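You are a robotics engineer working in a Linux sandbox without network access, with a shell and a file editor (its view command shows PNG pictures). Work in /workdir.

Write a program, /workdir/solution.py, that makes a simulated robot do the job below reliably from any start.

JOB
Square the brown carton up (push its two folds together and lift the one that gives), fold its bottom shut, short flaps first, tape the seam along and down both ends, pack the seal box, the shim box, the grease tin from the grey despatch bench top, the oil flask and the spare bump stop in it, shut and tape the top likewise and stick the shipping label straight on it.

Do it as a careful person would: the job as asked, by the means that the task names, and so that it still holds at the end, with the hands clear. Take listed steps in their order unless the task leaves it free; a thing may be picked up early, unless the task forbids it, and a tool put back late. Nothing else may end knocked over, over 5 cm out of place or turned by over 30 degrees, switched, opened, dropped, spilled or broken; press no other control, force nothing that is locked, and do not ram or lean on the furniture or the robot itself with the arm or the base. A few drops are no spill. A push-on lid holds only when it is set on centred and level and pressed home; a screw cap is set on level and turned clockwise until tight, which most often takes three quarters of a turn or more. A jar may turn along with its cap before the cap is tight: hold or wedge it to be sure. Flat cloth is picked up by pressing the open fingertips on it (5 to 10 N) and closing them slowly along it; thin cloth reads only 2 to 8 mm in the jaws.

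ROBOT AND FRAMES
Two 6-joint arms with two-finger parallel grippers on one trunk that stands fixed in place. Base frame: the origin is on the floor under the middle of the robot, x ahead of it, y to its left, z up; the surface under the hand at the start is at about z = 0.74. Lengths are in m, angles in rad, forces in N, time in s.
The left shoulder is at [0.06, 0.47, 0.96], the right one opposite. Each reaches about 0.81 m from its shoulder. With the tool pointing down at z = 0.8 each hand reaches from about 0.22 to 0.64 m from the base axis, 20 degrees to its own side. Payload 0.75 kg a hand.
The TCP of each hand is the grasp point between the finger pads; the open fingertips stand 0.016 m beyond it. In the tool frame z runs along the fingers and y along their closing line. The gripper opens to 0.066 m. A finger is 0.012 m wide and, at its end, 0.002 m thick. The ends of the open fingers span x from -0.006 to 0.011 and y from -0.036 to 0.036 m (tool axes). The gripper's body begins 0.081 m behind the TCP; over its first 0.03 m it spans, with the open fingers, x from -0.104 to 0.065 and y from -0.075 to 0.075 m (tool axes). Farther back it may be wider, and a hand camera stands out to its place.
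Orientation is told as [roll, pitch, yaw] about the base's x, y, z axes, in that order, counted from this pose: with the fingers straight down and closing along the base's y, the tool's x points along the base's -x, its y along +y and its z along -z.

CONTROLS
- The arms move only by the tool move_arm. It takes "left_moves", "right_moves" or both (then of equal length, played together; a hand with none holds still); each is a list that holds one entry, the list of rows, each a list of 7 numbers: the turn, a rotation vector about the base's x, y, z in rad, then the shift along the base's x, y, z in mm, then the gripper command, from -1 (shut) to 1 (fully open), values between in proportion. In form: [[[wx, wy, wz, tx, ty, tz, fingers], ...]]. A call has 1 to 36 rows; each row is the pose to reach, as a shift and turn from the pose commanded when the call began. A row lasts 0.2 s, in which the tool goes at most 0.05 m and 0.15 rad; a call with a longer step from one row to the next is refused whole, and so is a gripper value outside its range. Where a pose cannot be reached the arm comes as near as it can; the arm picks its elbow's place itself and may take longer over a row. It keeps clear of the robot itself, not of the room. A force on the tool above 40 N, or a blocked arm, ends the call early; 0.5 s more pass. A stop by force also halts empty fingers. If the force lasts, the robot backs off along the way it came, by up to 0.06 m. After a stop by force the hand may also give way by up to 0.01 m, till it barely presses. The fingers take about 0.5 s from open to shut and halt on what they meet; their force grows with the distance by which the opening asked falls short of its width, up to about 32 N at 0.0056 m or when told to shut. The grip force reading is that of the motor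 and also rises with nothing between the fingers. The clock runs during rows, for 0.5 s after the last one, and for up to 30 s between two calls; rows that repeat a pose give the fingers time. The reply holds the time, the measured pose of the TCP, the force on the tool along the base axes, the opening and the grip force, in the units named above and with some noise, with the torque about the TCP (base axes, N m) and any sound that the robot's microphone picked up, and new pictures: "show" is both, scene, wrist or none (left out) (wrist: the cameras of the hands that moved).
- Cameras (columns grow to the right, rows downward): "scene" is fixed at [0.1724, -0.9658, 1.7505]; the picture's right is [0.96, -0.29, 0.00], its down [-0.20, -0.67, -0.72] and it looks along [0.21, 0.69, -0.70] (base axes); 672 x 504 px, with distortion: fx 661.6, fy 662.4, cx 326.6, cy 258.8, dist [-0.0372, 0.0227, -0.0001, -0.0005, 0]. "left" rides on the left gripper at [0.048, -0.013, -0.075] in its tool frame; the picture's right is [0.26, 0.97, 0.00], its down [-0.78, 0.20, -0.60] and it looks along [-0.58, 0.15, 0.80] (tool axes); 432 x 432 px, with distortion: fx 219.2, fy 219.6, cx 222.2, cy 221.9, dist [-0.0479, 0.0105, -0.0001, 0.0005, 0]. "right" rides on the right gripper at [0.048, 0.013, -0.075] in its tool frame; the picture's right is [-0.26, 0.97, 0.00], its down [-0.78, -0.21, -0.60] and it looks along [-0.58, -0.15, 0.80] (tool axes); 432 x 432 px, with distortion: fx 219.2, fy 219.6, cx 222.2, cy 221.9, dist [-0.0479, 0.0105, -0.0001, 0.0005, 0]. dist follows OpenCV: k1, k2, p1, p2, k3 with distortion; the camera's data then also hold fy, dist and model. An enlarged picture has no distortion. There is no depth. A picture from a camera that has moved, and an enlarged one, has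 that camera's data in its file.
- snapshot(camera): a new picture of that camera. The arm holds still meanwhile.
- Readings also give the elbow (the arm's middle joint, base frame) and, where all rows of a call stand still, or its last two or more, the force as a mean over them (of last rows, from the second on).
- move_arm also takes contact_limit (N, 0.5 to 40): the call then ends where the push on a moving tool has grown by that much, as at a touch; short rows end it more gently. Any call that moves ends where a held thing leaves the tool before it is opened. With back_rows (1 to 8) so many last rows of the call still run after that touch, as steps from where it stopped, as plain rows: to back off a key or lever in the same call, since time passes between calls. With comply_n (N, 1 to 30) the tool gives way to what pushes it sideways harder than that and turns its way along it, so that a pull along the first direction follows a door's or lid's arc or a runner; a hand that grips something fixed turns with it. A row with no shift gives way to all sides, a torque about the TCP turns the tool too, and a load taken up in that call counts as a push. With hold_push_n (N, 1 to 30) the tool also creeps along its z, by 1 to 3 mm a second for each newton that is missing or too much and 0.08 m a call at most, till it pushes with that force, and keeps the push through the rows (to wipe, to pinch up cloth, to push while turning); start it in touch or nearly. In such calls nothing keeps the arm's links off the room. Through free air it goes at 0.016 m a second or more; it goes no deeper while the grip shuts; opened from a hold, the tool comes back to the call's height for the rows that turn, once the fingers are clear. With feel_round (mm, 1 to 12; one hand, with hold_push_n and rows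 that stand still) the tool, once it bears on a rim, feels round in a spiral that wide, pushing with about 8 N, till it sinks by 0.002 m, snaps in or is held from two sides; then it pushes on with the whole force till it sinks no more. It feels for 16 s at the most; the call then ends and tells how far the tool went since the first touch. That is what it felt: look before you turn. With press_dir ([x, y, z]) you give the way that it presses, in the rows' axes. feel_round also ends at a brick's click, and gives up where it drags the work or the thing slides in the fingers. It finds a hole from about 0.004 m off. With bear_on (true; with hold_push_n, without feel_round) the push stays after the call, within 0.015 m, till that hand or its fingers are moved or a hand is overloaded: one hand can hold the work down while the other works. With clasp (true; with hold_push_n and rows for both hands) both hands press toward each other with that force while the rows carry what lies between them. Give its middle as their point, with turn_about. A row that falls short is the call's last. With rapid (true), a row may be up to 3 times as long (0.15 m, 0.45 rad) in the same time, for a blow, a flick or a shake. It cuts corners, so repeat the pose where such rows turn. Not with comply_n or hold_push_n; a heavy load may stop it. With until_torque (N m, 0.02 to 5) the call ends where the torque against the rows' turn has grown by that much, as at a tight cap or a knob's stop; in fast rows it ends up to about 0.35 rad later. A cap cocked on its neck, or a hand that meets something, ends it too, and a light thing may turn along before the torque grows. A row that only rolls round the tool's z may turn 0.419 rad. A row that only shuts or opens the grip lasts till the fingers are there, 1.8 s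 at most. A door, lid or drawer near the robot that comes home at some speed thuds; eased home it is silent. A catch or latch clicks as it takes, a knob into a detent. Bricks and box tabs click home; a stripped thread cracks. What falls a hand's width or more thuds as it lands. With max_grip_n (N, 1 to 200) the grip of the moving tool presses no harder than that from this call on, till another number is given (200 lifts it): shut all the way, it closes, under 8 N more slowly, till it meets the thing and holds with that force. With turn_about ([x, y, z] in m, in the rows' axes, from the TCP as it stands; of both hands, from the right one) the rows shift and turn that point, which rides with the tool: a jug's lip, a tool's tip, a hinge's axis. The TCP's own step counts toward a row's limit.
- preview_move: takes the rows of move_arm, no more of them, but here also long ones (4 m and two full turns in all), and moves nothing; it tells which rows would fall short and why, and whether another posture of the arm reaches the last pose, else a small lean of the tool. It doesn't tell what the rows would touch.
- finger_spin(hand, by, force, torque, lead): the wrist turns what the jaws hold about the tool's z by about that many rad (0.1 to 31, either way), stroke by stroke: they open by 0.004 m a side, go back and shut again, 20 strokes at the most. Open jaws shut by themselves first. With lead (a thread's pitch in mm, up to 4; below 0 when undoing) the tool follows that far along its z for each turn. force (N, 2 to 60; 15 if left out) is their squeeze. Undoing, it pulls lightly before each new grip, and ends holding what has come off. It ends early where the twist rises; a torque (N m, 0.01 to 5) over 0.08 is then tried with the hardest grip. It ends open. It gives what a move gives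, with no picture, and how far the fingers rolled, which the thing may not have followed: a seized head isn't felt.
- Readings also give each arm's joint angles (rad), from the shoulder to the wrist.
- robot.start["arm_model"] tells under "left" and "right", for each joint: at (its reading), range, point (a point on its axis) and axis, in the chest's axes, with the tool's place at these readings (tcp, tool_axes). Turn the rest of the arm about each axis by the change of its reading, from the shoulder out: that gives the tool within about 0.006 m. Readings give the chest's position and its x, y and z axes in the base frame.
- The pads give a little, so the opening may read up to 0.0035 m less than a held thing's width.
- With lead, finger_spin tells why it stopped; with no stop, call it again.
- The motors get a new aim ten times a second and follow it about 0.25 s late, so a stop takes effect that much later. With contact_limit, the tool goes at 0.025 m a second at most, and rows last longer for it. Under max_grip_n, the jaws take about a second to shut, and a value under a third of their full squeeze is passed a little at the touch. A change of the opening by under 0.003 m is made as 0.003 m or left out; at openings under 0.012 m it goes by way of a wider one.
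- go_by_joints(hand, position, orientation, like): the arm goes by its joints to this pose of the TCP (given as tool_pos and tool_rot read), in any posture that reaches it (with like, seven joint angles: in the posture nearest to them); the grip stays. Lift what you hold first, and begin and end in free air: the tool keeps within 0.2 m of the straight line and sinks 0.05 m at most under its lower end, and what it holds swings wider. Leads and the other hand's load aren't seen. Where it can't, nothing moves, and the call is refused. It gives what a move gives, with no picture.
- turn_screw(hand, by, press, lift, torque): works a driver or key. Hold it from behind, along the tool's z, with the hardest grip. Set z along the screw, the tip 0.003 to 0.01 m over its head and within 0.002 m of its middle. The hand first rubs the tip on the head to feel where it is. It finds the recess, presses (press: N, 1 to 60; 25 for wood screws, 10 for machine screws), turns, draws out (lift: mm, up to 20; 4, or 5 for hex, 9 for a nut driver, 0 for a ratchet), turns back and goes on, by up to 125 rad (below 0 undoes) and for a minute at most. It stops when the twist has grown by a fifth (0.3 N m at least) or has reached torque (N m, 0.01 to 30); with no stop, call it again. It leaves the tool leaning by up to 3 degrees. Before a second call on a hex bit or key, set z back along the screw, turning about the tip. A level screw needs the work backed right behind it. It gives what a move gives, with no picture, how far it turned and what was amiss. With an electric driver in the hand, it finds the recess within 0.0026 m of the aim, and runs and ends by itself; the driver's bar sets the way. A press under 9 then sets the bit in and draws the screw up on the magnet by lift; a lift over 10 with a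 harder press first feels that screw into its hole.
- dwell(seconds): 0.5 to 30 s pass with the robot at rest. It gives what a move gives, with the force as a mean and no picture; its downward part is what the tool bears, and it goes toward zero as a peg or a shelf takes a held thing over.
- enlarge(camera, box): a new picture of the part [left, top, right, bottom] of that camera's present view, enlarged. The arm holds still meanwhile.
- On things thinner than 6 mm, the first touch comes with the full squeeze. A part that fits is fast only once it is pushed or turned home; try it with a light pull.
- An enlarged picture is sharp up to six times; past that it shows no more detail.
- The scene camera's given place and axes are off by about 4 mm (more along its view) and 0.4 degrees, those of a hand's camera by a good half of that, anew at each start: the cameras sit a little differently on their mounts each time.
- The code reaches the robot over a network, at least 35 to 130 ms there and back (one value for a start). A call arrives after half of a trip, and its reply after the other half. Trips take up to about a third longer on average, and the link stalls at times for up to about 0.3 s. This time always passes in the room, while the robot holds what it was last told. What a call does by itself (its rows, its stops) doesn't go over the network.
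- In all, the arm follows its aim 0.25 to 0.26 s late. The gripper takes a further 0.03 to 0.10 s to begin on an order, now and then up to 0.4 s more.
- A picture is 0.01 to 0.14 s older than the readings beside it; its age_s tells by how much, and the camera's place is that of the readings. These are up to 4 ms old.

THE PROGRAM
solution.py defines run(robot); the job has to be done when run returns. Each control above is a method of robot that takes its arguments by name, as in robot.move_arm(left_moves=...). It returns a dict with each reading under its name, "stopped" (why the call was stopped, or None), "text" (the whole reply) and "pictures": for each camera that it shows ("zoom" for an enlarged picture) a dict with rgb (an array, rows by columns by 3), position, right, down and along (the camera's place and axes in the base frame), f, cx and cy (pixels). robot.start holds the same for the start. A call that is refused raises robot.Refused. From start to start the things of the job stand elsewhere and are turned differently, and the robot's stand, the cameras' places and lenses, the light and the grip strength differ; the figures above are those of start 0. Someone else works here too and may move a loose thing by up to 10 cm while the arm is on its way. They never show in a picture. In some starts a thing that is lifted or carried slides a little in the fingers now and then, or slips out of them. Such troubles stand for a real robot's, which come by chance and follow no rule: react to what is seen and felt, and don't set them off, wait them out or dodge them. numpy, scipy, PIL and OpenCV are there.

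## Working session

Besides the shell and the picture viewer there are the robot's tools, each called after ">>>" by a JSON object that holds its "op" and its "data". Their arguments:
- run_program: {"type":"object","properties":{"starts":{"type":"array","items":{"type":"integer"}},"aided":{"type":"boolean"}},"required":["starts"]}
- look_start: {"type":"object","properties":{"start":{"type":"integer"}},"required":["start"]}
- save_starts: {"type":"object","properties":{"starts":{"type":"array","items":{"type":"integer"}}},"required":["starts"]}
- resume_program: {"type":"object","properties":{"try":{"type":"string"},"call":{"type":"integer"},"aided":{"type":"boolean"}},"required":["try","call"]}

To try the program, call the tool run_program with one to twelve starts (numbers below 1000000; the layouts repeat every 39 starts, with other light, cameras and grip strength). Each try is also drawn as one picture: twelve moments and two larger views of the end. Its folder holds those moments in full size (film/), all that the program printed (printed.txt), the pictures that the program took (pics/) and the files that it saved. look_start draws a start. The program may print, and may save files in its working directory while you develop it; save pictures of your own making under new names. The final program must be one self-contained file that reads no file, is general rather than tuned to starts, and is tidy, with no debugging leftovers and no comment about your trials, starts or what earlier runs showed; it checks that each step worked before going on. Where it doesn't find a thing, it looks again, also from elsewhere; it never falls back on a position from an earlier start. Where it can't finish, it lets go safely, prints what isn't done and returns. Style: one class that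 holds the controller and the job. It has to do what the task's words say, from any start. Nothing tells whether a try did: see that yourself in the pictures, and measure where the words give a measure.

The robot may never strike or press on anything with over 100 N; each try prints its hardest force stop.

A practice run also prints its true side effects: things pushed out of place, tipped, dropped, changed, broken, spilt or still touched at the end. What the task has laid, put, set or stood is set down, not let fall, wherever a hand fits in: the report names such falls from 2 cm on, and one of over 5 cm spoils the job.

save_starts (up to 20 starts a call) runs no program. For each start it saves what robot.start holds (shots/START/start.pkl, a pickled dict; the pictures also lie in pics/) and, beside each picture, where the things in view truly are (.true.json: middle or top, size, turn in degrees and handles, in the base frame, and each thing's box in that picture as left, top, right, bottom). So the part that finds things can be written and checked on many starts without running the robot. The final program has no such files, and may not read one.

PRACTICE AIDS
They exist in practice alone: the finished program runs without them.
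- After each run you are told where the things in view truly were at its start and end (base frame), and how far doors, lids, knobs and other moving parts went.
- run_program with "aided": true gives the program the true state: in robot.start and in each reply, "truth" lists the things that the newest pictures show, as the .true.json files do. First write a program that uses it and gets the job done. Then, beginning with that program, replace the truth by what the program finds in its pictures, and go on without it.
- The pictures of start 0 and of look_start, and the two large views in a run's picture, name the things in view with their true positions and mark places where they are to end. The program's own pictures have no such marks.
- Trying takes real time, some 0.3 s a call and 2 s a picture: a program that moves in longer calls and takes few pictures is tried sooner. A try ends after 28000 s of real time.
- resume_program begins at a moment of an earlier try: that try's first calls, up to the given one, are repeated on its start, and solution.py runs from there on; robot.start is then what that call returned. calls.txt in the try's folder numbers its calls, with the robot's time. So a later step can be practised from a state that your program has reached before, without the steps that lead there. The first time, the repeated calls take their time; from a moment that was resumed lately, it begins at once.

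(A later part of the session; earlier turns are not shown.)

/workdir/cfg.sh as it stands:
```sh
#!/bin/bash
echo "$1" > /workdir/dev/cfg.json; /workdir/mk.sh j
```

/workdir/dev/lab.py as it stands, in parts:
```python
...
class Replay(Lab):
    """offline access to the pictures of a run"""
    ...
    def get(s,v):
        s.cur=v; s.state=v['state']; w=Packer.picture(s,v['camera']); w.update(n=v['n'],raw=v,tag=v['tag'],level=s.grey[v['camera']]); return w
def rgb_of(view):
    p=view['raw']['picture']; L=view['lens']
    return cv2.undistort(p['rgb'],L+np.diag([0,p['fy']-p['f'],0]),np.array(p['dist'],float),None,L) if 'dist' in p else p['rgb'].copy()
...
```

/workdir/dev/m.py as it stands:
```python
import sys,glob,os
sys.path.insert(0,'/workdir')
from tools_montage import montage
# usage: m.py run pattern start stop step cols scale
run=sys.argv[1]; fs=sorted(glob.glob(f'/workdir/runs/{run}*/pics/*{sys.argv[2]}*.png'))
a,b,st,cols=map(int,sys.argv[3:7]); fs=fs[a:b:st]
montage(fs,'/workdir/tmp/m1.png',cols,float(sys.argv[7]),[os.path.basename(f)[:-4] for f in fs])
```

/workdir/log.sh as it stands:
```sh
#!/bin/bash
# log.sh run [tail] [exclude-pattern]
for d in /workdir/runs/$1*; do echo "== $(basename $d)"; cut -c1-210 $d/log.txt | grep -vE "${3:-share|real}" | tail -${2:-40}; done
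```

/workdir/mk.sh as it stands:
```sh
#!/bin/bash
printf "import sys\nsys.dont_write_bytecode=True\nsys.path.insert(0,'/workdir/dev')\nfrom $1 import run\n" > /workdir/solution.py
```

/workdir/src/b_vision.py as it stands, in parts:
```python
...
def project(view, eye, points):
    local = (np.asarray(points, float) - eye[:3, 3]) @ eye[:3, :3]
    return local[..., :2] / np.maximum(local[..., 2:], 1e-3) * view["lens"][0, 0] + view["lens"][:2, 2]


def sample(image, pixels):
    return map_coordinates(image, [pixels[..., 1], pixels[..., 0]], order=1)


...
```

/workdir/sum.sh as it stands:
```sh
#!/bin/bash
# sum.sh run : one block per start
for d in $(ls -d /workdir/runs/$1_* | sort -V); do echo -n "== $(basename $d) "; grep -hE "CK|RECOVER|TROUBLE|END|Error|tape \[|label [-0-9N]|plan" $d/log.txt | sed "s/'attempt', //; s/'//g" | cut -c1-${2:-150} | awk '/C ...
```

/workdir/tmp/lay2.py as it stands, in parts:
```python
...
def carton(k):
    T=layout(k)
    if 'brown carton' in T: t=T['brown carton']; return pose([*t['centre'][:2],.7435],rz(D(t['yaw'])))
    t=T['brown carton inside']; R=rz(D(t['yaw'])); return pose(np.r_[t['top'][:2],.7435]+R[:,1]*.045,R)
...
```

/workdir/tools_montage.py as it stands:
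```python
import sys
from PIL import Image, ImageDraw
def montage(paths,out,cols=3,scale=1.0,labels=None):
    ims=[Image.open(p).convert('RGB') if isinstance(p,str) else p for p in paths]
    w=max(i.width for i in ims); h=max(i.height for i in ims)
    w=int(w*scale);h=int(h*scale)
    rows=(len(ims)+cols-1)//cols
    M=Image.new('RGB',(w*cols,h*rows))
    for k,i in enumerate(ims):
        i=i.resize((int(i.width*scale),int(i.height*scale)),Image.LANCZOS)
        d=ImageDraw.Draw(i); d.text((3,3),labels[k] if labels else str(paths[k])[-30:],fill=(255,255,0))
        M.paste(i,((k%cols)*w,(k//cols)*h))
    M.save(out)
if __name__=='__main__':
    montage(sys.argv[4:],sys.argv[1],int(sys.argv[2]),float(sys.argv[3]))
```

```bash
cd /workdir && cat src/b_vision.py; cat dev/lab.py
```

```text
# ---------------------------------------------------------------- pictures


def arm_foot(hand, errors):
    return shifted(turned(np.eye(4), errors[6:9], shoulder(hand)), errors[9:12])


def true_pose(hand, errors, joints):
    """True tool pose for joint readings. Errors: six joint offsets, the arm's turn and shift, its camera's."""
    return arm_foot(hand, errors) @ forward(hand, joints + errors[:6])


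def camera_pose(picture):
    left, _, right = np.linalg.svd(np.array([picture["right"], picture["down"], picture["along"]], float).T)
    return pose(picture["position"], left @ right)


def straighten(picture):
    """The picture's lens matrix and its colours, free of distortion."""
    lens = np.array([[picture["f"], 0, picture["cx"]], [0, picture["f"], picture["cy"]], [0, 0, 1]])
    rgb = picture["rgb"]
    if "dist" in picture:
        real = lens + np.diag([0, picture["fy"] - picture["f"], 0])
        rgb = cv2.undistort(rgb, real, np.array(picture["dist"], float), None, lens)
    return lens, cv2.GaussianBlur(rgb.astype(np.float32), (0, 0), 0.7)


def bench_colour(view, eye, rgb):
    """The colour of the grey bench in this view, or None if too little of it shows."""
    pixels = np.round(project(view, eye, level_grid((0.25, -0.75), (0.53, 0.35), 0.006, TABLE).reshape(-1, 3)))
    columns, rows = pixels[((pixels >= 0) & (pixels < rgb.shape[1::-1])).all(axis=1)].astype(int).T
    colours = rgb[rows, columns]
    colours = colours[(colours.min(axis=1) > np.maximum(0.75 * colours.max(axis=1), 60)) & (colours[:, 2] > 0.95 * colours[:, 0])]
    if len(colours) < 200:
        return None
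    return np.median(colours[colours[:, 1] > 0.7 * np.percentile(colours[:, 1], 80)], axis=0)


def band(value, low, high, soft):
    return np.clip(np.minimum(value - low, high - value) / soft + 0.5, 0, 1)


def colour_maps(rgb):
    """A map of each colour that matters, from a picture in which the bench is 1, 1, 1."""
    hue, saturation, value = np.moveaxis(cv2.cvtColor(rgb, cv2.COLOR_RGB2HSV), 2, 0)
    hue = (hue + 60) % 360 - 60
    maps = {name: band(hue, *hues, 5) * band(saturation, *saturations, 0.1) * band(value, dark, 9, 0.15)
            for name, (hues, saturations, dark) in COLOURS.items()}
    return dict(maps, value=value, saturation=saturation, warmth=rgb[..., 0] - rgb[..., 2], dark=band(value, -1, 0.6, 0.3),
                light=np.log(np.clip(cv2.morphologyEx(rgb.min(axis=2), cv2.MORPH_CLOSE, np.ones((5, 5))), 0.7, 1.5)))


def level_grid(low, high, step, height):
    """Points on a level plane; rows run along x and columns along y."""
    return np.stack(np.meshgrid(*[np.arange(a, b, step) for a, b in zip(low, high)], [height], indexing="ij"), -1)[:, :, 0]


def project(view, eye, points):
    local = (np.asarray(points, float) - eye[:3, 3]) @ eye[:3, :3]
    return local[..., :2] / np.maximum(local[..., 2:], 1e-3) * view["lens"][0, 0] + view["lens"][:2, 2]


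def sample(image, pixels):
    return map_coordinates(image, [pixels[..., 1], pixels[..., 0]], order=1)


def fill_hull(mask, pixels):
    cv2.fillConvexPoly(mask, cv2.convexHull(np.round(np.clip(pixels, -9000, 9000) * 16).astype(np.int32)), 1, shift=4)


def silhouette(view, eye, boxes):
    mask = np.zeros(view["value"].shape, np.uint8)
    for pixels in project(view, eye, corners(boxes)):
        fill_hull(mask, pixels)
    return mask


def box_points(boxes, which, spots):
    middles, turns, halves = boxes
    return middles[which] + np.einsum("ni,nij->nj", spots * halves[which], turns[which])


def outline(view, eye, boxes):
    """Points on the boxes' edges that lie on their common outline: boxes, spots, pixels and normals."""
    which, spots, runs = [], [], []
    for k, half in enumerate(boxes[2]):
        for axis in np.nonzero(half > 0.004)[0]:
            steps = (np.arange(int(half[axis] / 0.005) + 1) + 0.5) / (int(half[axis] / 0.005) + 1) * 2 - 1
            for corner in CUBE[CUBE[:, axis] > 0]:
                spots.append(np.where(np.arange(3) == axis, steps[:, None], corner))
                which += [k] * len(steps)
                runs += [boxes[1][k, axis]] * len(steps)
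    which, spots, runs = np.array(which), np.concatenate(spots), np.array(runs)
    points = box_points(boxes, which, spots)
    pixels = project(view, eye, points)
    normals = (project(view, eye, points + 1e-3 * runs) - pixels)[:, ::-1] * [1, -1]
    normals /= np.linalg.norm(normals, axis=1)[:, None] + 1e-9
    beyond = np.einsum("nci,ni->nc", project(view, eye, corners(boxes))[which] - pixels[:, None], normals)
    normals *= -np.sign(beyond.mean(axis=1))[:, None]
    keep = (np.minimum(beyond.max(axis=1), -beyond.min(axis=1)) < 0.01) & ((points - eye[:3, 3]) @ eye[:3, 2] > 0.03)
    mask = silhouette(view, eye, boxes).astype(np.float32)
    for off in (2, 4):
        keep &= sample(mask, pixels + off * normals) < 0.3
    keep &= sample(view["known"], pixels) > 0.99
    return which[keep], spots[keep], pixels[keep], normals[keep]


def warm_edges(view, pixels, normals, reach):
    """How far along each normal, within reach, a warm colour ends; NaN where it does not."""
    steps = np.arange(-reach - 3, reach + 3.1, 0.5)
    line = pixels[:, None] + normals[:, None] * steps[:, None]
    warmth, known = sample(view["warmth"], line), sample(view["known"], line) > 0.99
    fall = warmth[:, 4:-8] - warmth[:, 8:-4]
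    fall *= known[:, :-12] & known[:, 12:] & (warmth[:, :-12] > 0.1) & (warmth[:, 12:] < 0.5 * warmth[:, :-12])
    weighted = fall / np.maximum(warmth[:, :-12], 0.2) / (1 + 0.7 * (steps[6:-6] / reach) ** 2)
    best = np.clip(weighted.argmax(axis=1), 1, fall.shape[1] - 2)
    before, peak, after = (fall[np.arange(len(best)), best + k] for k in (-1, 0, 1))
    offset = steps[6:-6][best] + np.clip(0.25 * (before - after) / np.minimum(before - 2 * peak + after, -1e-6), -1, 1)
    return np.where((peak > 0.04) & (before > 0) & (after > 0), offset, np.nan)


def fit_outline(views, scene, spread, reaches, start=None):
    """Fits a warm coloured thing's outline to views. scene(x) gives its boxes and the cameras' poses.

    Returns x, whose parts lie about 0 by spread, and the share of the visible outline that fits.
    """
    x, spread = np.zeros(len(spread)) if start is None else np.array(start, float), np.array(spread, float)
    for reach in reaches:
        (boxes, eyes), edges, count = scene(x), [], 0
        for view, eye in zip(views, eyes):
            which, spots, pixels, normals = outline(view, eye, boxes)
            scale = view["lens"][0, 0] / np.linalg.norm(boxes[0].mean(axis=0) - eye[:3, 3])
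            offsets = warm_edges(view, pixels, normals, max(2.0, round(reach * scale)))
            found = np.isfinite(offsets)
            edges.append((which[found], spots[found], (pixels + normals * offsets[:, None])[found], normals[found], scale))
            count += len(found)

        def misfit(guess):
            boxes, eyes = scene(guess)
            return np.concatenate([((project(view, eye, box_points(boxes, which, spots)) - pixels) * normals).sum(axis=1) / scale
                                   for view, eye, (which, spots, pixels, normals, scale) in zip(views, eyes, edges)])

        for _ in range(3):
            gaps = misfit(x)
            slopes = np.array([misfit(x + step) - gaps for step in np.diag(1e-3 * spread)]).T / 1e-3
            weights = 1 / (1 + (4 * gaps / reach) ** 2) / (0.6 * reach) ** 2
            normal = slopes.T @ (weights[:, None] * slopes) + np.eye(len(x))
            x -= spread * np.linalg.solve(normal, slopes.T @ (weights * gaps) + x / spread)
    return x, np.sum(np.abs(misfit(x)) < 0.002) / max(count, 20)


def search(score, spread, rounds=7, count=60):
    """Seeks the best scoring x near 0 by ever narrower random draws."""
    chance, x, spread = np.random.default_rng(0), np.zeros(len(spread)), np.array(spread, float)
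    for _ in range(rounds):
        draws = np.r_[[x], x + spread * chance.normal(size=(count, len(x)))]
        best = draws[np.argsort([-score(draw) for draw in draws])[:count // 6]]
        x, spread = best.mean(axis=0), 0.3 * spread + 0.7 * best.std(axis=0)
    return x


def fit_shape(views, eyes, boxes, colours, spread):
    """Finds x so that boxes(x) fit a thing of these colours in the views; gives x and the share of the outline that fits."""
    middle = boxes(np.zeros(len(spread)))[0].mean(axis=0)
    worth = [(sum(view[colour] for colour in colours) - 0.5) * view["known"] * np.sum(((eye[:3, 3] - middle) / view["lens"][0, 0]) ** 2)
             for view, eye in zip(views, eyes)]

    def cover(x):
        shape = boxes(x)
        return sum(cv2.sumElems(part * silhouette(view, eye, shape))[0] for view, eye, part in zip(views, eyes, worth))

    return max((fit_outline(views, lambda x: (boxes(x), eyes), spread, (0.02, 0.01, 0.005, 0.003), start)
                for start in (None, search(cover, spread))), key=lambda fit: fit[1])


def camera_shift(views):
    """How far a hand's camera sits from its given place, judged by the open fingertips in its views."""
    value, mount = np.median([view["value"] for view in views], axis=0), np.mean([view["mount"] for view in views], axis=0)
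    offsets = np.array([-4, -2, -1, 1, 2, 4])

    def contrast(shift):
        total = 0
        for side in (-1, 1):
            ends = project(views[0], shifted(mount, shift), FINGER_EDGES * [1, side, 1])
            for start, end in zip(ends, ends[1:]):
                across = offsets[:, None, None] * side * unit((end - start)[::-1] * [-1, 1])
                total += np.sum(sample(value, np.linspace(start, end, 12)[1:-1] + across).T / offsets)
        return total

    return search(contrast, [0.003] * 3, rounds=10)


def from_above(views, eyes, names, height, low, high, step):
    """The views' mean of each named map on a level plane, the plane's points and how well each is seen."""
    grid = level_grid(low, high, step, height)
    sums, total = np.zeros((len(names), *grid.shape[:2]), np.float32), np.zeros(grid.shape[:2], np.float32)
    for view, eye in zip(views, eyes):
        pixels = project(view, eye, grid).astype(np.float32)
        distance = np.linalg.norm(grid - eye[:3, 3], axis=2)
        weight = cv2.remap(view["known"], pixels, None, cv2.INTER_LINEAR) * ((eye[2, 3] - height) / distance) ** 4
        weight *= np.minimum(view["lens"][0, 0] / distance / 1000, 1.5) ** 2
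        sums += [weight * cv2.remap(view[name], pixels, None, cv2.INTER_LINEAR) for name in names]
        total += weight
    return dict(zip(names, sums / (total + 1e-4))), grid, total


def patch(shape, points):
    """Which points lie in a disc or a rectangle."""
    local = points - shape[:2]
    return np.linalg.norm(local, axis=-1) < shape[2] if len(shape) == 3 else (np.abs(local) < shape[2:]).all(axis=-1)


def match(maps, grid, pattern, angles):
    """The best place for a pattern in maps from above: its score and its frame."""
    step = grid[1, 0, 0] - grid[0, 0, 0]
    size = max(np.linalg.norm(shape[:2]) + np.linalg.norm(shape[2:]) for _, _, shape, *_ in pattern)
    line = step * np.arange(-int(size / step), int(size / step) + 1)
    best = -np.inf, None
    for angle in angles:
        points = np.stack(np.meshgrid(line, line, indexing="ij"), -1) @ rot(Z * angle)[:2, :2]
        kernels = {}
        for name, weight, shape, *holes in pattern:
            part = patch(np.array(shape), points) & ~np.any([patch(np.array(hole), points) for hole in holes], axis=0)
            kernels[name] = kernels.get(name, 0) + weight * part / part.sum()
        score = sum(cv2.filter2D(maps[name], -1, kernel, borderType=cv2.BORDER_REPLICATE) for name, kernel in kernels.items())
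        if score.max() > best[0]:
            best = score.max(), pose(grid[np.unravel_index(score.argmax(), score.shape)], rot(Z * angle))
    return best
"""dev wrapper round src/*: logging, truth, checkpoints"""
from scipy.optimize import least_squares
import glob,pickle,os,sys,json,time
for _f in sorted(glob.glob('/workdir/src/*.py')):
    if os.path.basename(_f)[0] in 'ab': exec(compile(open(_f).read(),_f,'exec'))
_fs=[f for f in sorted(glob.glob('/workdir/src/*.py')) if os.path.basename(f)[0] not in 'abz']
_t=''.join(open(f).read() for f in _fs); open('/workdir/tmp/_cls.py','w').write(_t); exec(compile(_t,'/workdir/tmp/_cls.py','exec'))
np.set_printoptions(precision=3,suppress=True,linewidth=200)
WALLS=('front','right','back','left')
NOSAVE=('robot','out','views','raw')
class Lab(Packer):
    def __init__(s,robot,resume=None):
        s.robot=robot; s.out=open('log.txt','w'); s.views=[]
        if resume:
            s.__dict__.update(pickle.load(open(glob.glob(f'/workdir/runs/{resume[0]}*/ck_{resume[1]}.pkl')[0],'rb'))); s.state.update(robot.start); return
        super().__init__(robot); s.n=0; s.truth={}; s.true_flaps=np.zeros(8); s.take(robot.start)
    def dry(s): return 'Fake' in str(s.robot)
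    def p(s,*a): print(f'[{s.n} {s.state.get("time_s"):.0f}]',*a,file=s.out,flush=True)
    def take(s,r):
        s.fresh={t['name'].replace('brown carton ','').replace('brown ',''):t for t in r.get('truth',[]) or []}; s.truth.update(s.fresh)
    def call(s,name,**k):
        r=super().call(name,**k); s.n+=1; s.take(r); s.raw=r
        ex=[l[:160] for l in r['text'].split('\n') if not l.startswith(('time_s','left_','right_','chest','left joints','right joints','taken','stops so')) and name!='enlarge']
        if ex: s.p('text',ex)
        return r
    def picture(s,camera,box=None):
        v=super().picture(camera,box); v['n']=s.n
        s.views.append(dict(n=s.n,camera=camera,box=box,picture=next(iter(s.raw['pictures'].values())),state={k:a for k,a in s.state.items() if k not in('pictures','text','truth')},truth=s.fresh,tag=getattr(s,'tag',''))); return v
    def st(s,*a,hands=SIDE):
        s.p(*a,*[f"{h[0].upper()} {s.tool(h)[:3,3]} e{((s.tool(h)-s.goal[h])[:3,3]*1e3).round(0)} F{np.round(s.state[h+'_force']).astype(int)} o{s.state[h+'_opening']:.4f}" for h in hands])
    def true_carton(s):
        """frame with z to the bottom flaps, corner angle, flaps (bottom, top)"""
        T=s.truth; th=[T[w]['now'] if w!='back wall' else 180-T[w]['now'] for w in('left wall','right wall','back wall') if w in T]; th=np.mean(th)*DEG if th else np.pi/2
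        names=['carton','right wall','back wall','left wall']+[f'{w} {e} flap' for e in('bottom','top') for w in WALLS]
        for k,n in enumerate(names[4:]):
            if n in T: s.true_flaps[k]=T[n]['now']*DEG
        M=carton_panels(np.eye(4),th,s.true_flaps)[0]; K=[k for k,n in enumerate(names) if n in T]
        if len(K)<3: return None,th,s.true_flaps
        A=M[K]; B=np.array([T[names[k]]['centre'] for k in K]); R=Rotation.align_vectors(B-B.mean(0),A-A.mean(0))[0].as_matrix()
        return pose(B.mean(0)-R@A.mean(0),R),th,s.true_flaps.copy()
    def tell(s,tag='',cams=('scene',)):
        if cams: s.truth={}
        for c in cams: s.picture(c)
        C,th,f=s.true_carton(); T=s.truth; fl=' '.join(e[0]+'['+' '.join(f"{T[f'{w} {e} flap']['now']:.0f}" if f'{w} {e} flap' in T else '?' for w in WALLS)+']' for e in('bottom','top'))
        s.p(tag,*(() if C is None else ('TRUE',C[:3,3],f'{bearing(C[:3,0])/DEG:.1f}','z',C[:3,2].round(2))),f'th{th/DEG:.0f}',fl); return C,th,f
    def ck(s,name,*a):
        s.call('dwell',seconds=0.5); d={k:v for k,v in s.__dict__.items() if k not in NOSAVE}; d['state']={k:v for k,v in s.state.items() if k!='pictures'}
        pickle.dump(d,open(f'ck_{name}.pkl','wb')); s.p('CK',name,s.n,*a)
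    def save(s): pickle.dump(dict(views=s.views,**{k:v for k,v in s.__dict__.items() if k in('errors','grey','mount','fold','carton','blocks','places')}),open('views.pkl','wb'))
class Replay(Lab):
    """offline access to the pictures of a run"""
    def __init__(s,run):
        s.dir=glob.glob(f'/workdir/runs/{run}')[0]; d=pickle.load(open(s.dir+'/views.pkl','rb')); s.saved=d.pop('views'); s.__dict__.update(d); s.n=0; s.out=sys.stdout; s.truth={}; s.true_flaps=np.zeros(8)
        for v in s.saved: s.truth.update(v['truth'])
    def call(s,name,**k): return dict(pictures={'x':s.cur['picture']})
    def get(s,v):
        s.cur=v; s.state=v['state']; w=Packer.picture(s,v['camera']); w.update(n=v['n'],raw=v,tag=v['tag'],level=s.grey[v['camera']]); return w
def rgb_of(view):
    p=view['raw']['picture']; L=view['lens']
    return cv2.undistort(p['rgb'],L+np.diag([0,p['fy']-p['f'],0]),np.array(p['dist'],float),None,L) if 'dist' in p else p['rgb'].copy()
def sheet(ims,cols,path='/workdir/tmp/m1.png',scale=1.):
    ims=[cv2.resize(i,None,fx=scale,fy=scale,interpolation=cv2.INTER_AREA) for i in ims]
    h=max(i.shape[0] for i in ims); w=max(i.shape[1] for i in ims); M=np.zeros((h*-(-len(ims)//cols),w*cols,3),np.uint8)
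    for k,i in enumerate(ims): M[k//cols*h:k//cols*h+i.shape[0],k%cols*w:k%cols*w+i.shape[1]]=i if i.ndim==3 else i[...,None]
    cv2.imwrite(path,M[...,::-1])
def overlay(s,view,boxes):
    im=rgb_of(view); im[view['known']<.5]=im[view['known']<.5]//2+np.uint8([0,0,70])
    if boxes is not None:
        w,sp,px,n=outline(view,s.eye(view),boxes); o=warm_edges(view,px,n,2.)
        for u,k in zip(px,o): cv2.circle(im,np.round(u).astype(int).tolist(),1,(0,255,0) if np.isfinite(k) else (255,0,255),-1)
    return im
```

```bash
cd /workdir && cat tmp/t24.py; echo ----; cat tmp/t11.py; echo ----; cat tmp/t12.py; echo ---; cat tmp/lay.py; cat tmp/sub.py; ./sum.sh 085
```

```text
import sys; sys.path.insert(0,'/workdir/dev')
from j import *
s=Replay('085_start1'); s.places={}; s.blocks={}
V=[s.get(v) for v in s.saved if v['n']<=62]
name='spare bump stop'; P=np.array([.54,.072])
maps,grid,_=s.above(V,['orange','light','dark','saturation','value'],TABLE+.04,P-.06,P+.06,.001)
print(match(maps,grid,THINGS[name][3],[0])[0])
for p in THINGS[name][3]: print(p, match(maps,grid,[p],[0])[0])
ims=[np.uint8(np.clip(maps[k]*200+(100 if k=='light' else 0),0,255)).repeat(2,0).repeat(2,1) for k in maps]
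for w in V:
    u=project(w,s.eye(w),np.r_[P,.77])
    if (u>20).all() and (u<412).all() and len(ims)<18:
        im=cv2.getRectSubPix(overlay(s,w,None),(60,60),tuple(map(float,u))); ims.append(cv2.resize(im,(240,240),interpolation=cv2.INTER_CUBIC))
sheet(ims,6)
----
from t5 import *
P={}
for k in range(39):
    s=make(k); print(k,end=' '); s.plan(); P[k]=(s.fold_place,s.work_place,s.pack_place,dict(s.blocks))
pickle.dump(P,open('plans.pkl','wb'))
----
from t5 import *
P=pickle.load(open('plans.pkl','rb')); s=make(0)
def ways(kind):
    out=[]
    for k in(0,4,5,10,16,18,25):
        F,W,K,B=P[k]; stood=standing_up(lying(F,np.pi/2))[0][-1]; up=(ON_FLAPS-ON_END)*Z
        for a,b in ([(stood,shifted(W,up)),(K,W)] if kind=='pinch' else [(shifted(W,up),shifted(K,up)),(W,K)]):
            out.append(([blend(a,b,t) for t in(0,.33,.67,1)],[B[n] for n in('label','tape gun','board','stand','left shoulder','right shoulder')]))
    return out
def ev(h,f,W):
    m=min(room(h,[f(C) for C in w]) for w,B in W); g=9
    for w,B in W:
        for C in w:
            mid,r=arm_balls(h,joints_for(h,f(C))[0]); g=min(g,min((block_gap(b,mid)-r).min() for b in B))
    return f'm{m:.2f} g{g*1e3:.0f}'
W=ways('pinch')
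for h in SIDE:
  for side in(0,2):
    for roll in(1,-1):
        print(h,side,roll,[(d,ev(h,lambda C:C@tip_pose(on_flap(side,0,.03,0,CARD/2)[0]-SIDE[h]*.075*X,slope(SIDE[h]*X,d*DEG),roll*slope(SIDE[h]*X,(d+90)*DEG)),W)) for d in(35,45,55,70,90,110)])
W=ways('top')[::2]
for h in SIDE:
    for az in range(0,360,45):
        print(h,az,[(d,ev(h,lambda C:C@tip_pose([-SIDE[h]*.075,0,ON_END],slope(heading(az*DEG),d*DEG),-Z),W)) for d in(58,68,78)])
---
import sys; sys.path.insert(0,'/workdir/dev')
from cart import *
def layout(k):
    T={}
    for c in('scene','left','right'):
        d=json.load(open(f'/workdir/shots/{k}/pics/000_{c}.true.json'))
        for t in d['things']+d.get('others',[]): T[t['name']]=t
    return T
if __name__=='__main__':
    d=json.load(open('/workdir/shots/3/pics/000_scene.true.json')); print(d.keys(), [t['name'] for k in d if isinstance(d[k],list) for t in d[k] if isinstance(t,dict)])
    import collections; print(collections.Counter(n for k in range(39) for n in layout(k)))
def sub(f,a,b):
    f='/workdir/'+f; s=open(f).read(); assert s.count(a)==1,(f,a,s.count(a)); open(f,'w').write(s.replace(a,b))
def between(f,a,b,new):
    f='/workdir/'+f; s=open(f).read(); assert s.count(a)==1,(f,a,s.count(a)); i=s.index(a); j=s.index(b,i+1) if b else len(s); open(f,'w').write(s[:i]+new+s[j:])
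== 085_start1 [80 123] RECOVER the spare bump stop was not found [prepare, survey, spot]
[169 262] RECOVER the spare bump stop was not found [prepare, survey, spot]
[258 402] RECOVER the spare bump stop was not found [prepare, survey, spot]
[347 542] RECOVER the spare bump stop was not found [prepare, survey, spot]
[347 542] TROUBLE the spare bump stop was not found [prepare, survey, spot]
== 085_start2 [62 93] plan (0.37,0.04,-90) (0.35,-0.08,-38) (0.36,-0.03,-83) edges 0.23 0.35 t 2.4 [seal box, shim box, grease tin, oil flask, spare bump stop]
survey:63 clear:175 square:238 stand:255 short1:297 
[297 480] RECOVER the left arm cannot reach [ 0.33 -0.12  1.04] [seal, shift, tow, travel, solve]
[305 489] RECOVER the left arm cannot reach [ 0.33 -0.12  1.04] [seal, shift, tow, travel, solve]
[313 497] RECOVER the left arm cannot reach [ 0.33 -0.12  1.04] [seal, shift, tow, travel, solve]
[321 506] RECOVER the left arm cannot reach [ 0.33 -0.12  1.04] [seal, shift, tow, travel, solve]
[321 506] TROUBLE the left arm cannot reach [ 0.33 -0.12  1.04] [seal, shift, tow, travel, solve]
== 085_start9 [62 106] plan (0.35,-0.00,-90) (0.39,-0.06,-38) (0.35,-0.05,-83) edges 0.21 0.35 t 2.6 [seal box, shim box, grease tin, oil flask, spare bump stop]
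survey:63 clear:178 square:252 
[259 448] RECOVER the carton is not between the hands [stand_up, carry, check]
[279 472] RECOVER the carton was not found in the shape that it should have [recover, locate]
[299 494] RECOVER the carton was not found in the shape that it should have [recover, locate]
[319 516] RECOVER the carton was not found in the shape that it should have [recover, locate]
[319 516] TROUBLE the carton was not found in the shape that it should have [recover, locate]
== 085_start13 [62 100] plan (0.41,-0.14,-74) (0.39,-0.06,-38) (0.33,-0.05,-83) edges 0.20 0.40 t 2.8 [seal box, shim box, grease tin]
survey:63 clear:130 
[182 294] RECOVER the flat carton could not be slid to its place [square, drag]
[242 386] RECOVER the flat carton could not be slid to its place [square, drag]
[302 475] RECOVER the flat carton could not be slid to its place [square, drag]
[362 566] RECOVER the flat carton could not be slid to its place [square, drag]
[362 566] TROUBLE the flat carton could not be slid to its place [square, drag]
```

```bash
cd /workdir && for d in runs/*; do if [ -f $d/views.pkl ] && grep -q "find" $d/log.txt 2>/dev/null; then echo -n "$(basename $d):$(du -m $d/views.pkl | cut -f1) "; fi; done; echo; du -sh runs; df -h /workdir | tail -1; cat tmp/t5.py; ls tmp/*.py | tr '\n' ' '
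```

```text
050_start0:26 050_start21:26 054_start0:26 054_start12:13 058_start0:30 058_start3:15 065_start0:11 071_start0:4 072_start0:4 073_start0:4 074_start0:7 075_start0:22 078_start0:7 080_start0:9 083_start0:23 084_start0:5 085_start1:66 085_start13:57 085_start2:48 085_start9:52 
2.0G	runs
/dev/vda        252G  3.6G   78G   5% /
import sys; sys.path.insert(0,'/workdir/dev'); sys.path.insert(0,'/workdir/tmp')
from j import *
def layout(k):
    T={}
    for c in('scene','left','right'):
        d=json.load(open(f'/workdir/shots/{k}/pics/000_{c}.true.json'))
        for t in d['things']: T[t['name']]=t
    return T
class R: pass
def make(k):
    r=R(); r.start=pickle.load(open(f'/workdir/shots/{k}/start.pkl','rb')); os.chdir('/workdir/tmp'); s=J(r); s.out=sys.stdout; T=layout(k)
    if 'brown carton' in T: t=T['brown carton']; F=standing(*t['centre'][:2],t['yaw']*DEG,0)@pose([-.12,0,0])
    else: t=T['brown carton inside']; F=standing(*t['top'][:2],t['yaw']*DEG,0)@pose([-.12,.045,0])
    s.note_carton(lying(F,2*DEG),2*DEG,np.zeros(8)); del s.blocks['unseen']
    for n in THINGS:
        t=T.get(TN.get(n,n)) or dict(centre=[.42,-.63],yaw=5)
        s.places[n]=standing(*t['centre'][:2],(t['yaw']+90*(n=='label'))*DEG,0); s.blocks[n]=thing_block(n,s.places[n])
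    s.near_edge=.22 if k!=25 else .33; s.left_edge=.4; s.blocks['board']=board(pose([max(.55,s.near_edge+.33),-.2,TABLE]),.215)
    return s
if __name__=='__main__':
  for k in map(int,sys.argv[1:]):
    s=make(k); print(k,end=' '); s.plan()
tmp/_cls.py tmp/b_old.py tmp/cal1.py tmp/cal2.py tmp/cal3.py tmp/camerr.py tmp/col.py tmp/e.py tmp/e1.py tmp/ft.py tmp/ft2.py tmp/ft3.py tmp/ft4.py tmp/g1.py tmp/g2.py tmp/gp.py tmp/gp2.py tmp/l5.py tmp/lag.py tmp/lay.py tmp/lay2.py tmp/lay3.py tmp/lf.py tmp/sag.py tmp/sag2.py tmp/stiff.py tmp/stiff2.py tmp/sub.py tmp/t1.py tmp/t10.py tmp/t11.py tmp/t12.py tmp/t13.py tmp/t2.py tmp/t20.py tmp/t21.py tmp/t22.py tmp/t23.py tmp/t24.py tmp/t3.py tmp/t4.py tmp/t5.py tmp/t6.py tmp/t7.py tmp/t8.py tmp/t9.py 
```

```bash
cd /workdir && cat > tmp/t25.py <<'E'
import sys; sys.path.insert(0,'/workdir/dev')
from j import *
s=Replay('085_start1'); s.places={}; s.blocks={}
V=[s.get(v) for v in s.saved if v['n']<=62]
P=np.array([.54,.072])
for w in V:
    u=project(w,s.eye(w),np.r_[P+[.013,0],.78])
    if (u>20).all() and (u<412).all() and sample(w['known'],u[None])[0]>.9:
        im=rgb_of(w); c=im[int(u[1]),int(u[0])]; h=cv2.cvtColor(np.float32(c/w['level'])[None,None],cv2.COLOR_RGB2HSV)[0,0]
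        u=project(w,s.eye(w),s.carton[:3,3]); 
        cc=im[int(u[1]),int(u[0])] if (u>0).all() and (u<432).all() else np.zeros(3); hc=cv2.cvtColor(np.float32(cc/w['level'])[None,None],cv2.COLOR_RGB2HSV)[0,0]
        print(w['camera'],w['n'],w['level'],c,h,'card',cc,hc)
E
python3 tmp/t25.py
```

```text
left 10 [180.849 180.744 190.668] [247 181 119] [30.523  0.543  1.366] card [51 46 44] [27.796  0.182  0.282]
left 13 [173.807 173.668 183.368] [254 177 108] [29.588  0.597  1.461] card [0. 0. 0.] [0. 0. 0.]
left 16 [186.782 186.411 197.051] [248 178 107] [31.491  0.591  1.328] card [45 43 43] [32.913  0.094  0.241]
scene 18 [142.411 147.128 160.442] [222 147  92] [25.92   0.632  1.559] card [174 149 122] [32.811  0.378  1.222]
right 21 [153.811 163.947 179.59 ] [218 152 104] [24.912  0.591  1.417] card [186 163 135] [31.8    0.378  1.209]
right 24 [179.444 190.305 208.463] [248 186 126] [28.777  0.563  1.382] card [219 193 162] [32.082  0.363  1.22 ]
right 27 [157.462 167.438 183.491] [183 127  83] [25.877  0.611  1.162] card [192 170 141] [32.849  0.37   1.219]
right 30 [184.266 195.689 214.839] [141 100  69] [25.653  0.58   0.765] card [219 194 163] [32.48   0.362  1.189]
right 33 [145.894 154.823 169.922] [242 155  88] [25.416  0.688  1.659] card [174 154 127] [33.323  0.373  1.193]
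right 36 [196.133 207.644 227.807] [253 201 134] [32.473  0.544  1.29 ] card [221 195 164] [32.324  0.361  1.127]
right 39 [201.967 214.76  236.394] [251 200 139] [31.455  0.527  1.243] card [240 212 178] [32.274  0.366  1.188]
left 46 [176.223 175.695 185.405] [237 171 120] [28.041  0.519  1.345] card [221 183 149] [31.693  0.359  1.254]
```

```bash
cd /workdir && grep -hE "locate|CK|RECOVER|text" runs/085_start2/log.txt | cut -c1-170 | sed -n 1,22p; echo; grep -hE "locate|CK|RECOVER|text|F\[" runs/085_start9/log.txt | cut -c1-190 | sed -n 1,20p; grep -hE "locate" runs/083_start0/log.txt runs/058_start0/log.txt runs/065_start0/log.txt| cut -c1-170
```

```text
[63 102] CK survey 63 real 80
[175 263] CK clear 175 real 145
[188 285] locate [ 0.398 -0.171] -89 err [ 0.  4. -1.  0.] moved [28. -6.  1.] th 2/2 [1 0 0 0] [0 0 0 0 0 0 0 0]
[200 302] locate [ 0.382 -0.167] -91 err [ 0.  4. -1.  0.] moved [12. -2. -1.] th 2/2 [1 0 0 0] [0 0 0 0 0 0 0 0]
[221 335] locate [ 0.384 -0.165] -90 err [-0.  4. -1.  0.] moved [ 2. -2.  1.] th 19/20 [1 0 0 0] [0 0 0 0 0 0 0 0]
[237 377] locate [ 0.39  -0.042] -91 err [-0.  4.  0. -0.] moved [ 6. 57. -1.] th 93/93 [1 0 0 0] [0 0 0 0 0 0 0 0]
[238 379] CK square 238 real 117
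[254 409] locate [ 0.396 -0.038] -91 err [ 1.  3. -0. -0.] moved [5. 4. 1.] th 88/88 [-1  1  0  0] [0 0 0 0 0 0 0 0]
[255 411] CK stand 255 real 30
[269 430] locate [ 0.401 -0.033] -75 err [ 1.  3. -0.  0.] moved [ 5.  5. 16.] th 74/74 [-8  1 -4  0] [-8  0 -3  0  0  0  0  0]
[296 479] locate [ 0.458 -0.015] 1 err [ 0.  3. -0. -0.] moved [58. 18. 76.] th 50/50 [-4 87 -4 87] [-5  1 -1  1  1  0  1 -1]
[297 480] CK short1 297 real 72
[297 480] RECOVER the left arm cannot reach [ 0.33 -0.12  1.04] ['seal', 'shift', 'tow', 'travel', 'solve']
[305 489] locate [ 0.459 -0.015] 1 err [ 1.  3. -0. -0.] moved [1. 0. 0.] th 49/50 [ -5  87 -10  86] [-5  1 -1  1  1  0  1 -1]
[305 489] RECOVER the left arm cannot reach [ 0.33 -0.12  1.04] ['seal', 'shift', 'tow', 'travel', 'solve']
[313 497] locate [ 0.459 -0.015] 1 err [ 1.  4. -0. -0.] moved [-0.  0. -0.] th 49/50 [ -5  87 -11  86] [-5  1 -1  1  1  0  1 -1]
[313 497] RECOVER the left arm cannot reach [ 0.33 -0.12  1.04] ['seal', 'shift', 'tow', 'travel', 'solve']
[321 506] locate [ 0.459 -0.015] 1 err [ 1.  4. -0. -0.] moved [0. 0. 0.] th 49/50 [ -5  87 -13  85] [-5  1 -1  1  1  0  1 -1]
[321 506] RECOVER the left arm cannot reach [ 0.33 -0.12  1.04] ['seal', 'shift', 'tow', 'travel', 'solve']

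[63 116] CK survey 63 real 88
[178 290] CK clear 178 real 163
[191 313] locate [ 0.368 -0.202] -65 err [-5. -1. -1.  0.] moved [18.  3. 25.] th 2/2 [0 0 0 0] [0 0 0 0 0 0 0 0]
[203 332] locate [ 0.36  -0.203] -93 err [-5. -0. -1.  0.] moved [10.  2. -3.] th 2/2 [0 0 0 0] [0 0 0 0 0 0 0 0]
[215 349] locate [ 0.358 -0.203] -92 err [-5. -0. -1.  0.] moved [ 8.  1. -2.] th 2/2 [ 1  0 -1  0] [0 0 0 0 0 0 0 0]
[235 384] locate [ 0.361 -0.198] -91 err [-5. -1. -1.  0.] moved [2. 1. 1.] th 19/20 [ 0  0 -1  1] [1 0 0 0 0 0 0 0]
[251 427] locate [ 0.368 -0.079] -92 err [-5.  0. -0. -0.] moved [ 7. 55. -2.] th 94/93 [ 0  0 -1  0] [ 1  0  0  0  0  0 -1  1]
[252 429] CK square 252 real 136
[259 448] RECOVER the carton is not between the hands ['attempt', 'stand_up', 'carry', 'check']
[259 448] L [0.403 0.031 0.895] e[  0. -36.  -3.] F[-7  6  4] o0.0000 R [ 0.394 -0.185  0.897] e[ 3. 37.  4.] F[-6 -4  4] o0.0660
[279 472] locate [ 0.368 -0.079] -92 err [ 18.  -9. -48.  -2.] moved [0. 0. 0.] th 94/92 [ 0  0 -1  0] [ 1  1  1 -1  0  0 -1  1]
[279 472] RECOVER the carton was not found in the shape that it should have ['attempt', 'recover', 'locate']
[279 472] L [0.394 0.106 1.064] e[4. 1. 1.] F[11 -7  2] o0.0660 R [ 0.364 -0.266  1.061] e[ 1. -1. -0.] F[-6 -2 -3] o0.0660
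[299 494] locate [ 0.368 -0.079] -92 err [ 18.  -9. -48.  -2.] moved [0. 0. 0.] th 94/92 [ 0  0 -1  0] [ 1  1  1 -1  0  0 -1  1]
[299 494] RECOVER the carton was not found in the shape that it should have ['attempt', 'recover', 'locate']
[299 494] L [0.394 0.106 1.065] e[4. 2. 2.] F[ 9 -6  3] o0.0660 R [ 0.364 -0.266  1.061] e[ 1. -1.  0.] F[-6 -1 -3] o0.0660
[319 516] locate [ 0.368 -0.079] -92 err [ 18.  -9. -48.  -2.] moved [0. 0. 0.] th 94/92 [ 0  0 -1  0] [ 1  1  1 -1  0  0 -1  1]
[319 516] RECOVER the carton was not found in the shape that it should have ['attempt', 'recover', 'locate']
[319 516] L [0.394 0.105 1.063] e[ 4.  0. -0.] F[10 -7  3] o0.0660 R [ 0.363 -0.266  1.06 ] e[-0. -0. -0.] F[-7 -1 -3] o0.0660
[319 516] TROUBLE the carton was not found in the shape that it should have ['attempt', 'recover', 'locate']
[645 1042] locate [ 0.366 -0.083] -37 err [ 3. -6.  3. -0.] moved [ 4. -2.  1.] th 92/92 [91 90 90 90] [90 90 90 90 90 90 90 90]
[120 218] locate [ 0.382 -0.146] -63 err [ 5. -6. -1. -0.] moved [32. -1. 27.] th 2/2 [0 0 0 0] [0 0 0 0 0 0 0 0]
[129 232] locate [ 0.375 -0.146] -85 err [ 4. -6. -1. -0.] moved [25. -1.  5.] th 2/2 [0 0 0 0] [0 0 0 0 0 0 0 0]
[139 246] locate [ 0.365 -0.144] -88 err [ 4. -6. -1. -0.] moved [15.  1.  2.] th 2/2 [0 0 0 0] [0 0 0 0 0 0 0 0]
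[157 276] locate [ 0.367 -0.144] -87 err [ 4. -7. -1. -0.] moved [ 1. -4.  0.] th 20/20 [0 0 0 1] [0 0 0 0 0 0 0 0]
[170 306] locate [ 0.37  -0.047] -87 err [ 5. -5. -0. -0.] moved [ 6. 35. -0.] th 77/77 [ 0 -1  1  1] [0 0 0 0 0 0 0 0]
[198 339] locate [ 0.377 -0.054] -85 err [ 6. -5. -0. -0.] moved [ 7. -7.  3.] th 87/86 [-1 -1  0  1] [0 0 0 0 0 0 0 0]
[210 373] locate [ 0.377 -0.053] -85 err [ 7. -5. -0. -0.] moved [0. 1. 0.] th 88/88 [-3 87  0 87] [ -2 104  -2 103   0   0   0   0]
[224 395] locate [ 0.35  -0.119] -36 err [ 5. -5.  0. -0.] moved [-26. -39.   2.] th 88/88 [-4 87 -2 87] [-1 95 -1 95  1  0  0  0]
[237 417] locate [ 0.381 -0.082] -37 err [ 5. -5. -0. -0.] moved [ 5. -2.  1.] th 88/88 [-4 86 -2 87] [-1 93 -1 93  1  0  1  0]
```

```bash
cd /workdir && ./cfg.sh '{"resume":["085_start9","square"],"stop":"stand","fatal":1,"film":["carry"],"split":{"carry":2},"verbose":["stand"],"r":0.24}'
```

```text
(no output)
```

>>> {"op": "resume_program", "data": {"try": "085_start9", "call": 252, "aided": true}}

```text
start 9: the program ran to its end; ended at 452 s after 19 calls; force stops 0; side effects: w carton right is still touched; picture: runs/086_start9/film.png
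truly, at the start (base frame, m): brown carton middle [0.347, -0.178, 0.742], turned -63.0 degrees; seal box middle [0.31, 0.251, 0.756], turned 157.0 degrees; brown carton inside top [0.307, -0.199, 0.828], turned -63.0 degrees; shim box middle [0.421, 0.069, 0.751], turned 169.0 degrees; grease tin middle [0.317, 0.006, 0.753], turned 47.0 degrees; oil flask middle [0.269, 0.107, 0.755], turned -98.0 degrees; spare bump stop middle [0.555, -0.026, 0.76], turned 141.0 degrees; shipping label middle [0.514, 0.166, 0.815], turned -99.0 degrees; brown carton back wall middle [0.424, -0.329, 0.752], turned to 178.0 degrees (shut 90.0, open 0.0); brown carton back top flap middle [0.508, -0.287, 0.752], turned to 0.0 degrees (shut 90.0, open 0.0); brown carton left wall middle [0.331, -0.147, 0.749], turned to 2.0 degrees (shut 90.0, open 0.0); brown carton front top flap middle [0.43, -0.135, 0.742], turned to 0.0 degrees (shut 90.0, open 0.0); brown carton left top flap middle [0.411, -0.106, 0.749], turned to 0.0 degrees (shut 90.0, open 0.0); brown carton back bottom flap middle [0.341, -0.372, 0.752], turned to 0.0 degrees (shut 90.0, open 0.0); brown carton front bottom flap middle [0.263, -0.221, 0.742], turned to 0.0 degrees (shut 90.0, open 0.0); brown carton left bottom flap middle [0.251, -0.188, 0.749], turned to 0.0 degrees (shut 90.0, open 0.0)
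truly, at the end (base frame, m): brown carton middle [0.247, -0.058, 0.876], turned -68.0 degrees; seal box middle [0.381, 0.302, 0.756], turned 154.0 degrees; brown carton inside top [0.328, -0.026, 0.921], turned -68.0 degrees; shim box middle [0.249, 0.161, 0.751], turned 35.0 degrees; grease tin middle [0.246, 0.264, 0.753], turned -67.0 degrees; oil flask middle [0.593, 0.301, 0.755], turned -18.0 degrees; spare bump stop middle [0.494, 0.327, 0.76], turned -154.0 degrees; shipping label middle [0.514, 0.166, 0.815], turned -99.0 degrees; brown carton right wall middle [0.378, -0.16, 0.876], turned to 75.3 degrees (shut 90.0, open 0.0); brown carton back wall middle [0.419, -0.036, 0.876], turned to 104.7 degrees (shut 90.0, open 0.0); brown carton right bottom flap middle [0.377, -0.16, 0.966], turned to 0.0 degrees (shut 90.0, open 0.0); brown carton back bottom flap middle [0.419, -0.036, 0.97], turned to 0.0 degrees (shut 90.0, open 0.0); brown carton right top flap middle [0.377, -0.16, 0.787], turned to -0.0 degrees (shut 90.0, open 0.0); brown carton left wall middle [0.289, 0.067, 0.876], turned to 75.3 degrees (shut 90.0, open 0.0); brown carton back top flap middle [0.42, -0.036, 0.783], turned to -0.9 degrees (shut 90.0, open 0.0); brown carton left bottom flap middle [0.289, 0.067, 0.966], turned to 0.0 degrees (shut 90.0, open 0.0)
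truly, parts that move: brown carton back wall turns from 90 (shut) to 0 (open) degrees: 178 at the start, 45 to 178 on the way, 104.7 at the end; brown carton back top flap turns from 90 (shut) to 0 (open) degrees: 0 at the start, -1.4 to 0 on the way, -0.9 at the end; brown carton left wall turns from 90 (shut) to 0 (open) degrees: 2 at the start, 2 to 135 on the way, 75.3 at the end; brown carton front top flap turns from 90 (shut) to 0 (open) degrees: 0 at the start, 0 to 0.2 on the way, 0.2 at the end; brown carton left top flap turns from 90 (shut) to 0 (open) degrees: 0 at the start, 0 to 4 on the way, 1.3 at the end; brown carton back bottom flap turns from 90 (shut) to 0 (open) degrees: 0 at the start, 0 to 0 on the way, 0 at the end; brown carton front bottom flap turns from 90 (shut) to 0 (open) degrees: 0 at the start, 0 to 0.6 on the way, 0.6 at the end; brown carton left bottom flap turns from 90 (shut) to 0 (open) degrees: 0 at the start, 0 to 0 on the way, 0 at the end
```

```bash
cd /workdir; ./log.sh 086_start9 60 | cut -c1-170; python3 dev/m.py 086_start9 zoom 0 12 1 4 0.45
```

```text
== 086_start9
[255 437]   carry 0.2712 L [0.352 0.077 0.857] e[-0. -1.  1.] F[-4  5  4] o0.0000 R [ 0.343 -0.226  0.856] e[-2.  1. -1.] F[-4 -1 -6] o0.0660
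[257 437]    film TRUE [ 0.373 -0.078  0.828] -92.3 z [-1.    0.04 -0.  ] th93 b[? 0 0 -0] t[? -0 ? 1]
[257 437]       tips [-138.   29.   25.] [133.  27.  27.]
[258 438]   carry 0.2583 L [0.352 0.07  0.856] e[-0.  0. -1.] F[-4  4  5] o0.0000 R [ 0.346 -0.22   0.857] e[ 1. -1.  0.] F[-2 -2 -7] o0.0660
[259 438]    film TRUE [ 0.373 -0.078  0.828] -92.3 z [-1.    0.04 -0.  ] th93 b[? 0 0 -0] t[? -0 ? 1]
[259 438]       tips [-131.   27.   25.] [127.  28.  24.]
[260 442]   carry 0.2486 L [0.362 0.065 0.856] e[10. -5. -1.] F[-5 12  6] o0.0000 R [ 0.354 -0.216  0.857] e[9. 4. 1.] F[ -2 -10  -4] o0.0660
[261 442]    film TRUE [ 0.383 -0.076  0.829] -92.6 z [-1.    0.05 -0.  ] th90 b[? 0 0 -0] t[? -0 ? 1]
[261 442]       tips [-124.   27.   24.] [125.  28.  24.]
[262 444]   carry 0.2487 L [0.376 0.066 0.908] e[16. -3. -5.] F[-2 10 -8] o0.0000 R [ 0.361 -0.214  0.91 ] e[ 8.  6. -2.] F[ 0 -8 -8] o0.0660
[263 444]    film TRUE [ 0.385 -0.075  0.878] -94.3 z [-0.96  0.07  0.26] th90 b[? 0 0 -0] t[? -0 ? 1]
[263 444]       tips [-124.   26.   24.] [125.  27.  24.]
[264 446]   carry 0.2488 L [0.398 0.066 0.949] e[20. -2. -5.] F[ 0 11 -7] o0.0000 R [ 0.382 -0.214  0.95 ] e[12.  6. -1.] F[ -2 -10  -7] o0.0660
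[265 446]    film TRUE [ 0.389 -0.074  0.917] -94.4 z [-0.71  0.06  0.7 ] th90 b[? 0 0 -0] t[? -0 ? 1]
[265 446]       tips [-124.   24.   21.] [125.  25.  22.]
[266 448]   carry 0.2486 L [0.413 0.065 0.939] e[17. -3. -4.] F[-6 13  2] o0.0000 R [ 0.395 -0.215  0.938] e[10.  6. -0.] F[-6 -8  4] o0.0660
[267 448]    film TRUE [ 0.386 -0.073  0.914] -94.3 z [-0.26  0.03  0.96] th90 b[? 0 0 -0] t[? -0 ? 1]
[267 448]       tips [-124.   24.   19.] [125.  24.  19.]
[268 449]   carry 0.2176 L [0.402 0.047 0.918] e[ -1. -21.  -1.] F[-8  6  2] o0.0000 R [ 0.392 -0.203  0.915] e[ 2. 19.  1.] F[-6 -2  4] o0.0660
[269 449]    film TRUE [ 0.333 -0.051  0.876] -68.9 z [-0.  0.  1.] th75 b[? 0 0 0] t[? -0 -1 ?]
[269 449]       tips [-52.  93.  39.] [148.   7.  41.]
[270 452]   carry 0.1781 L [0.401 0.028 0.896] e[ -1. -39.  -3.] F[-7  6  3] o0.0000 R [ 0.394 -0.182  0.896] e[ 3. 39.  2.] F[-6 -3  5] o0.0660
[271 452]    film TRUE [ 0.333 -0.047  0.876] -68.5 z [-0.  0.  1.] th75 b[? 0 0 0] t[? -0 -1 ?]
[271 452]       tips [-30.  84.  17.] [134.  13.  22.]
[271 452] RECOVER the carton is not between the hands ['attempt', 'stand_up', 'carry', 'check']
[271 452] L [0.401 0.028 0.896] e[ -1. -39.  -3.] F[-7  6  3] o0.0000 R [ 0.394 -0.182  0.896] e[ 3. 39.  2.] F[-6 -3  5] o0.0660
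```

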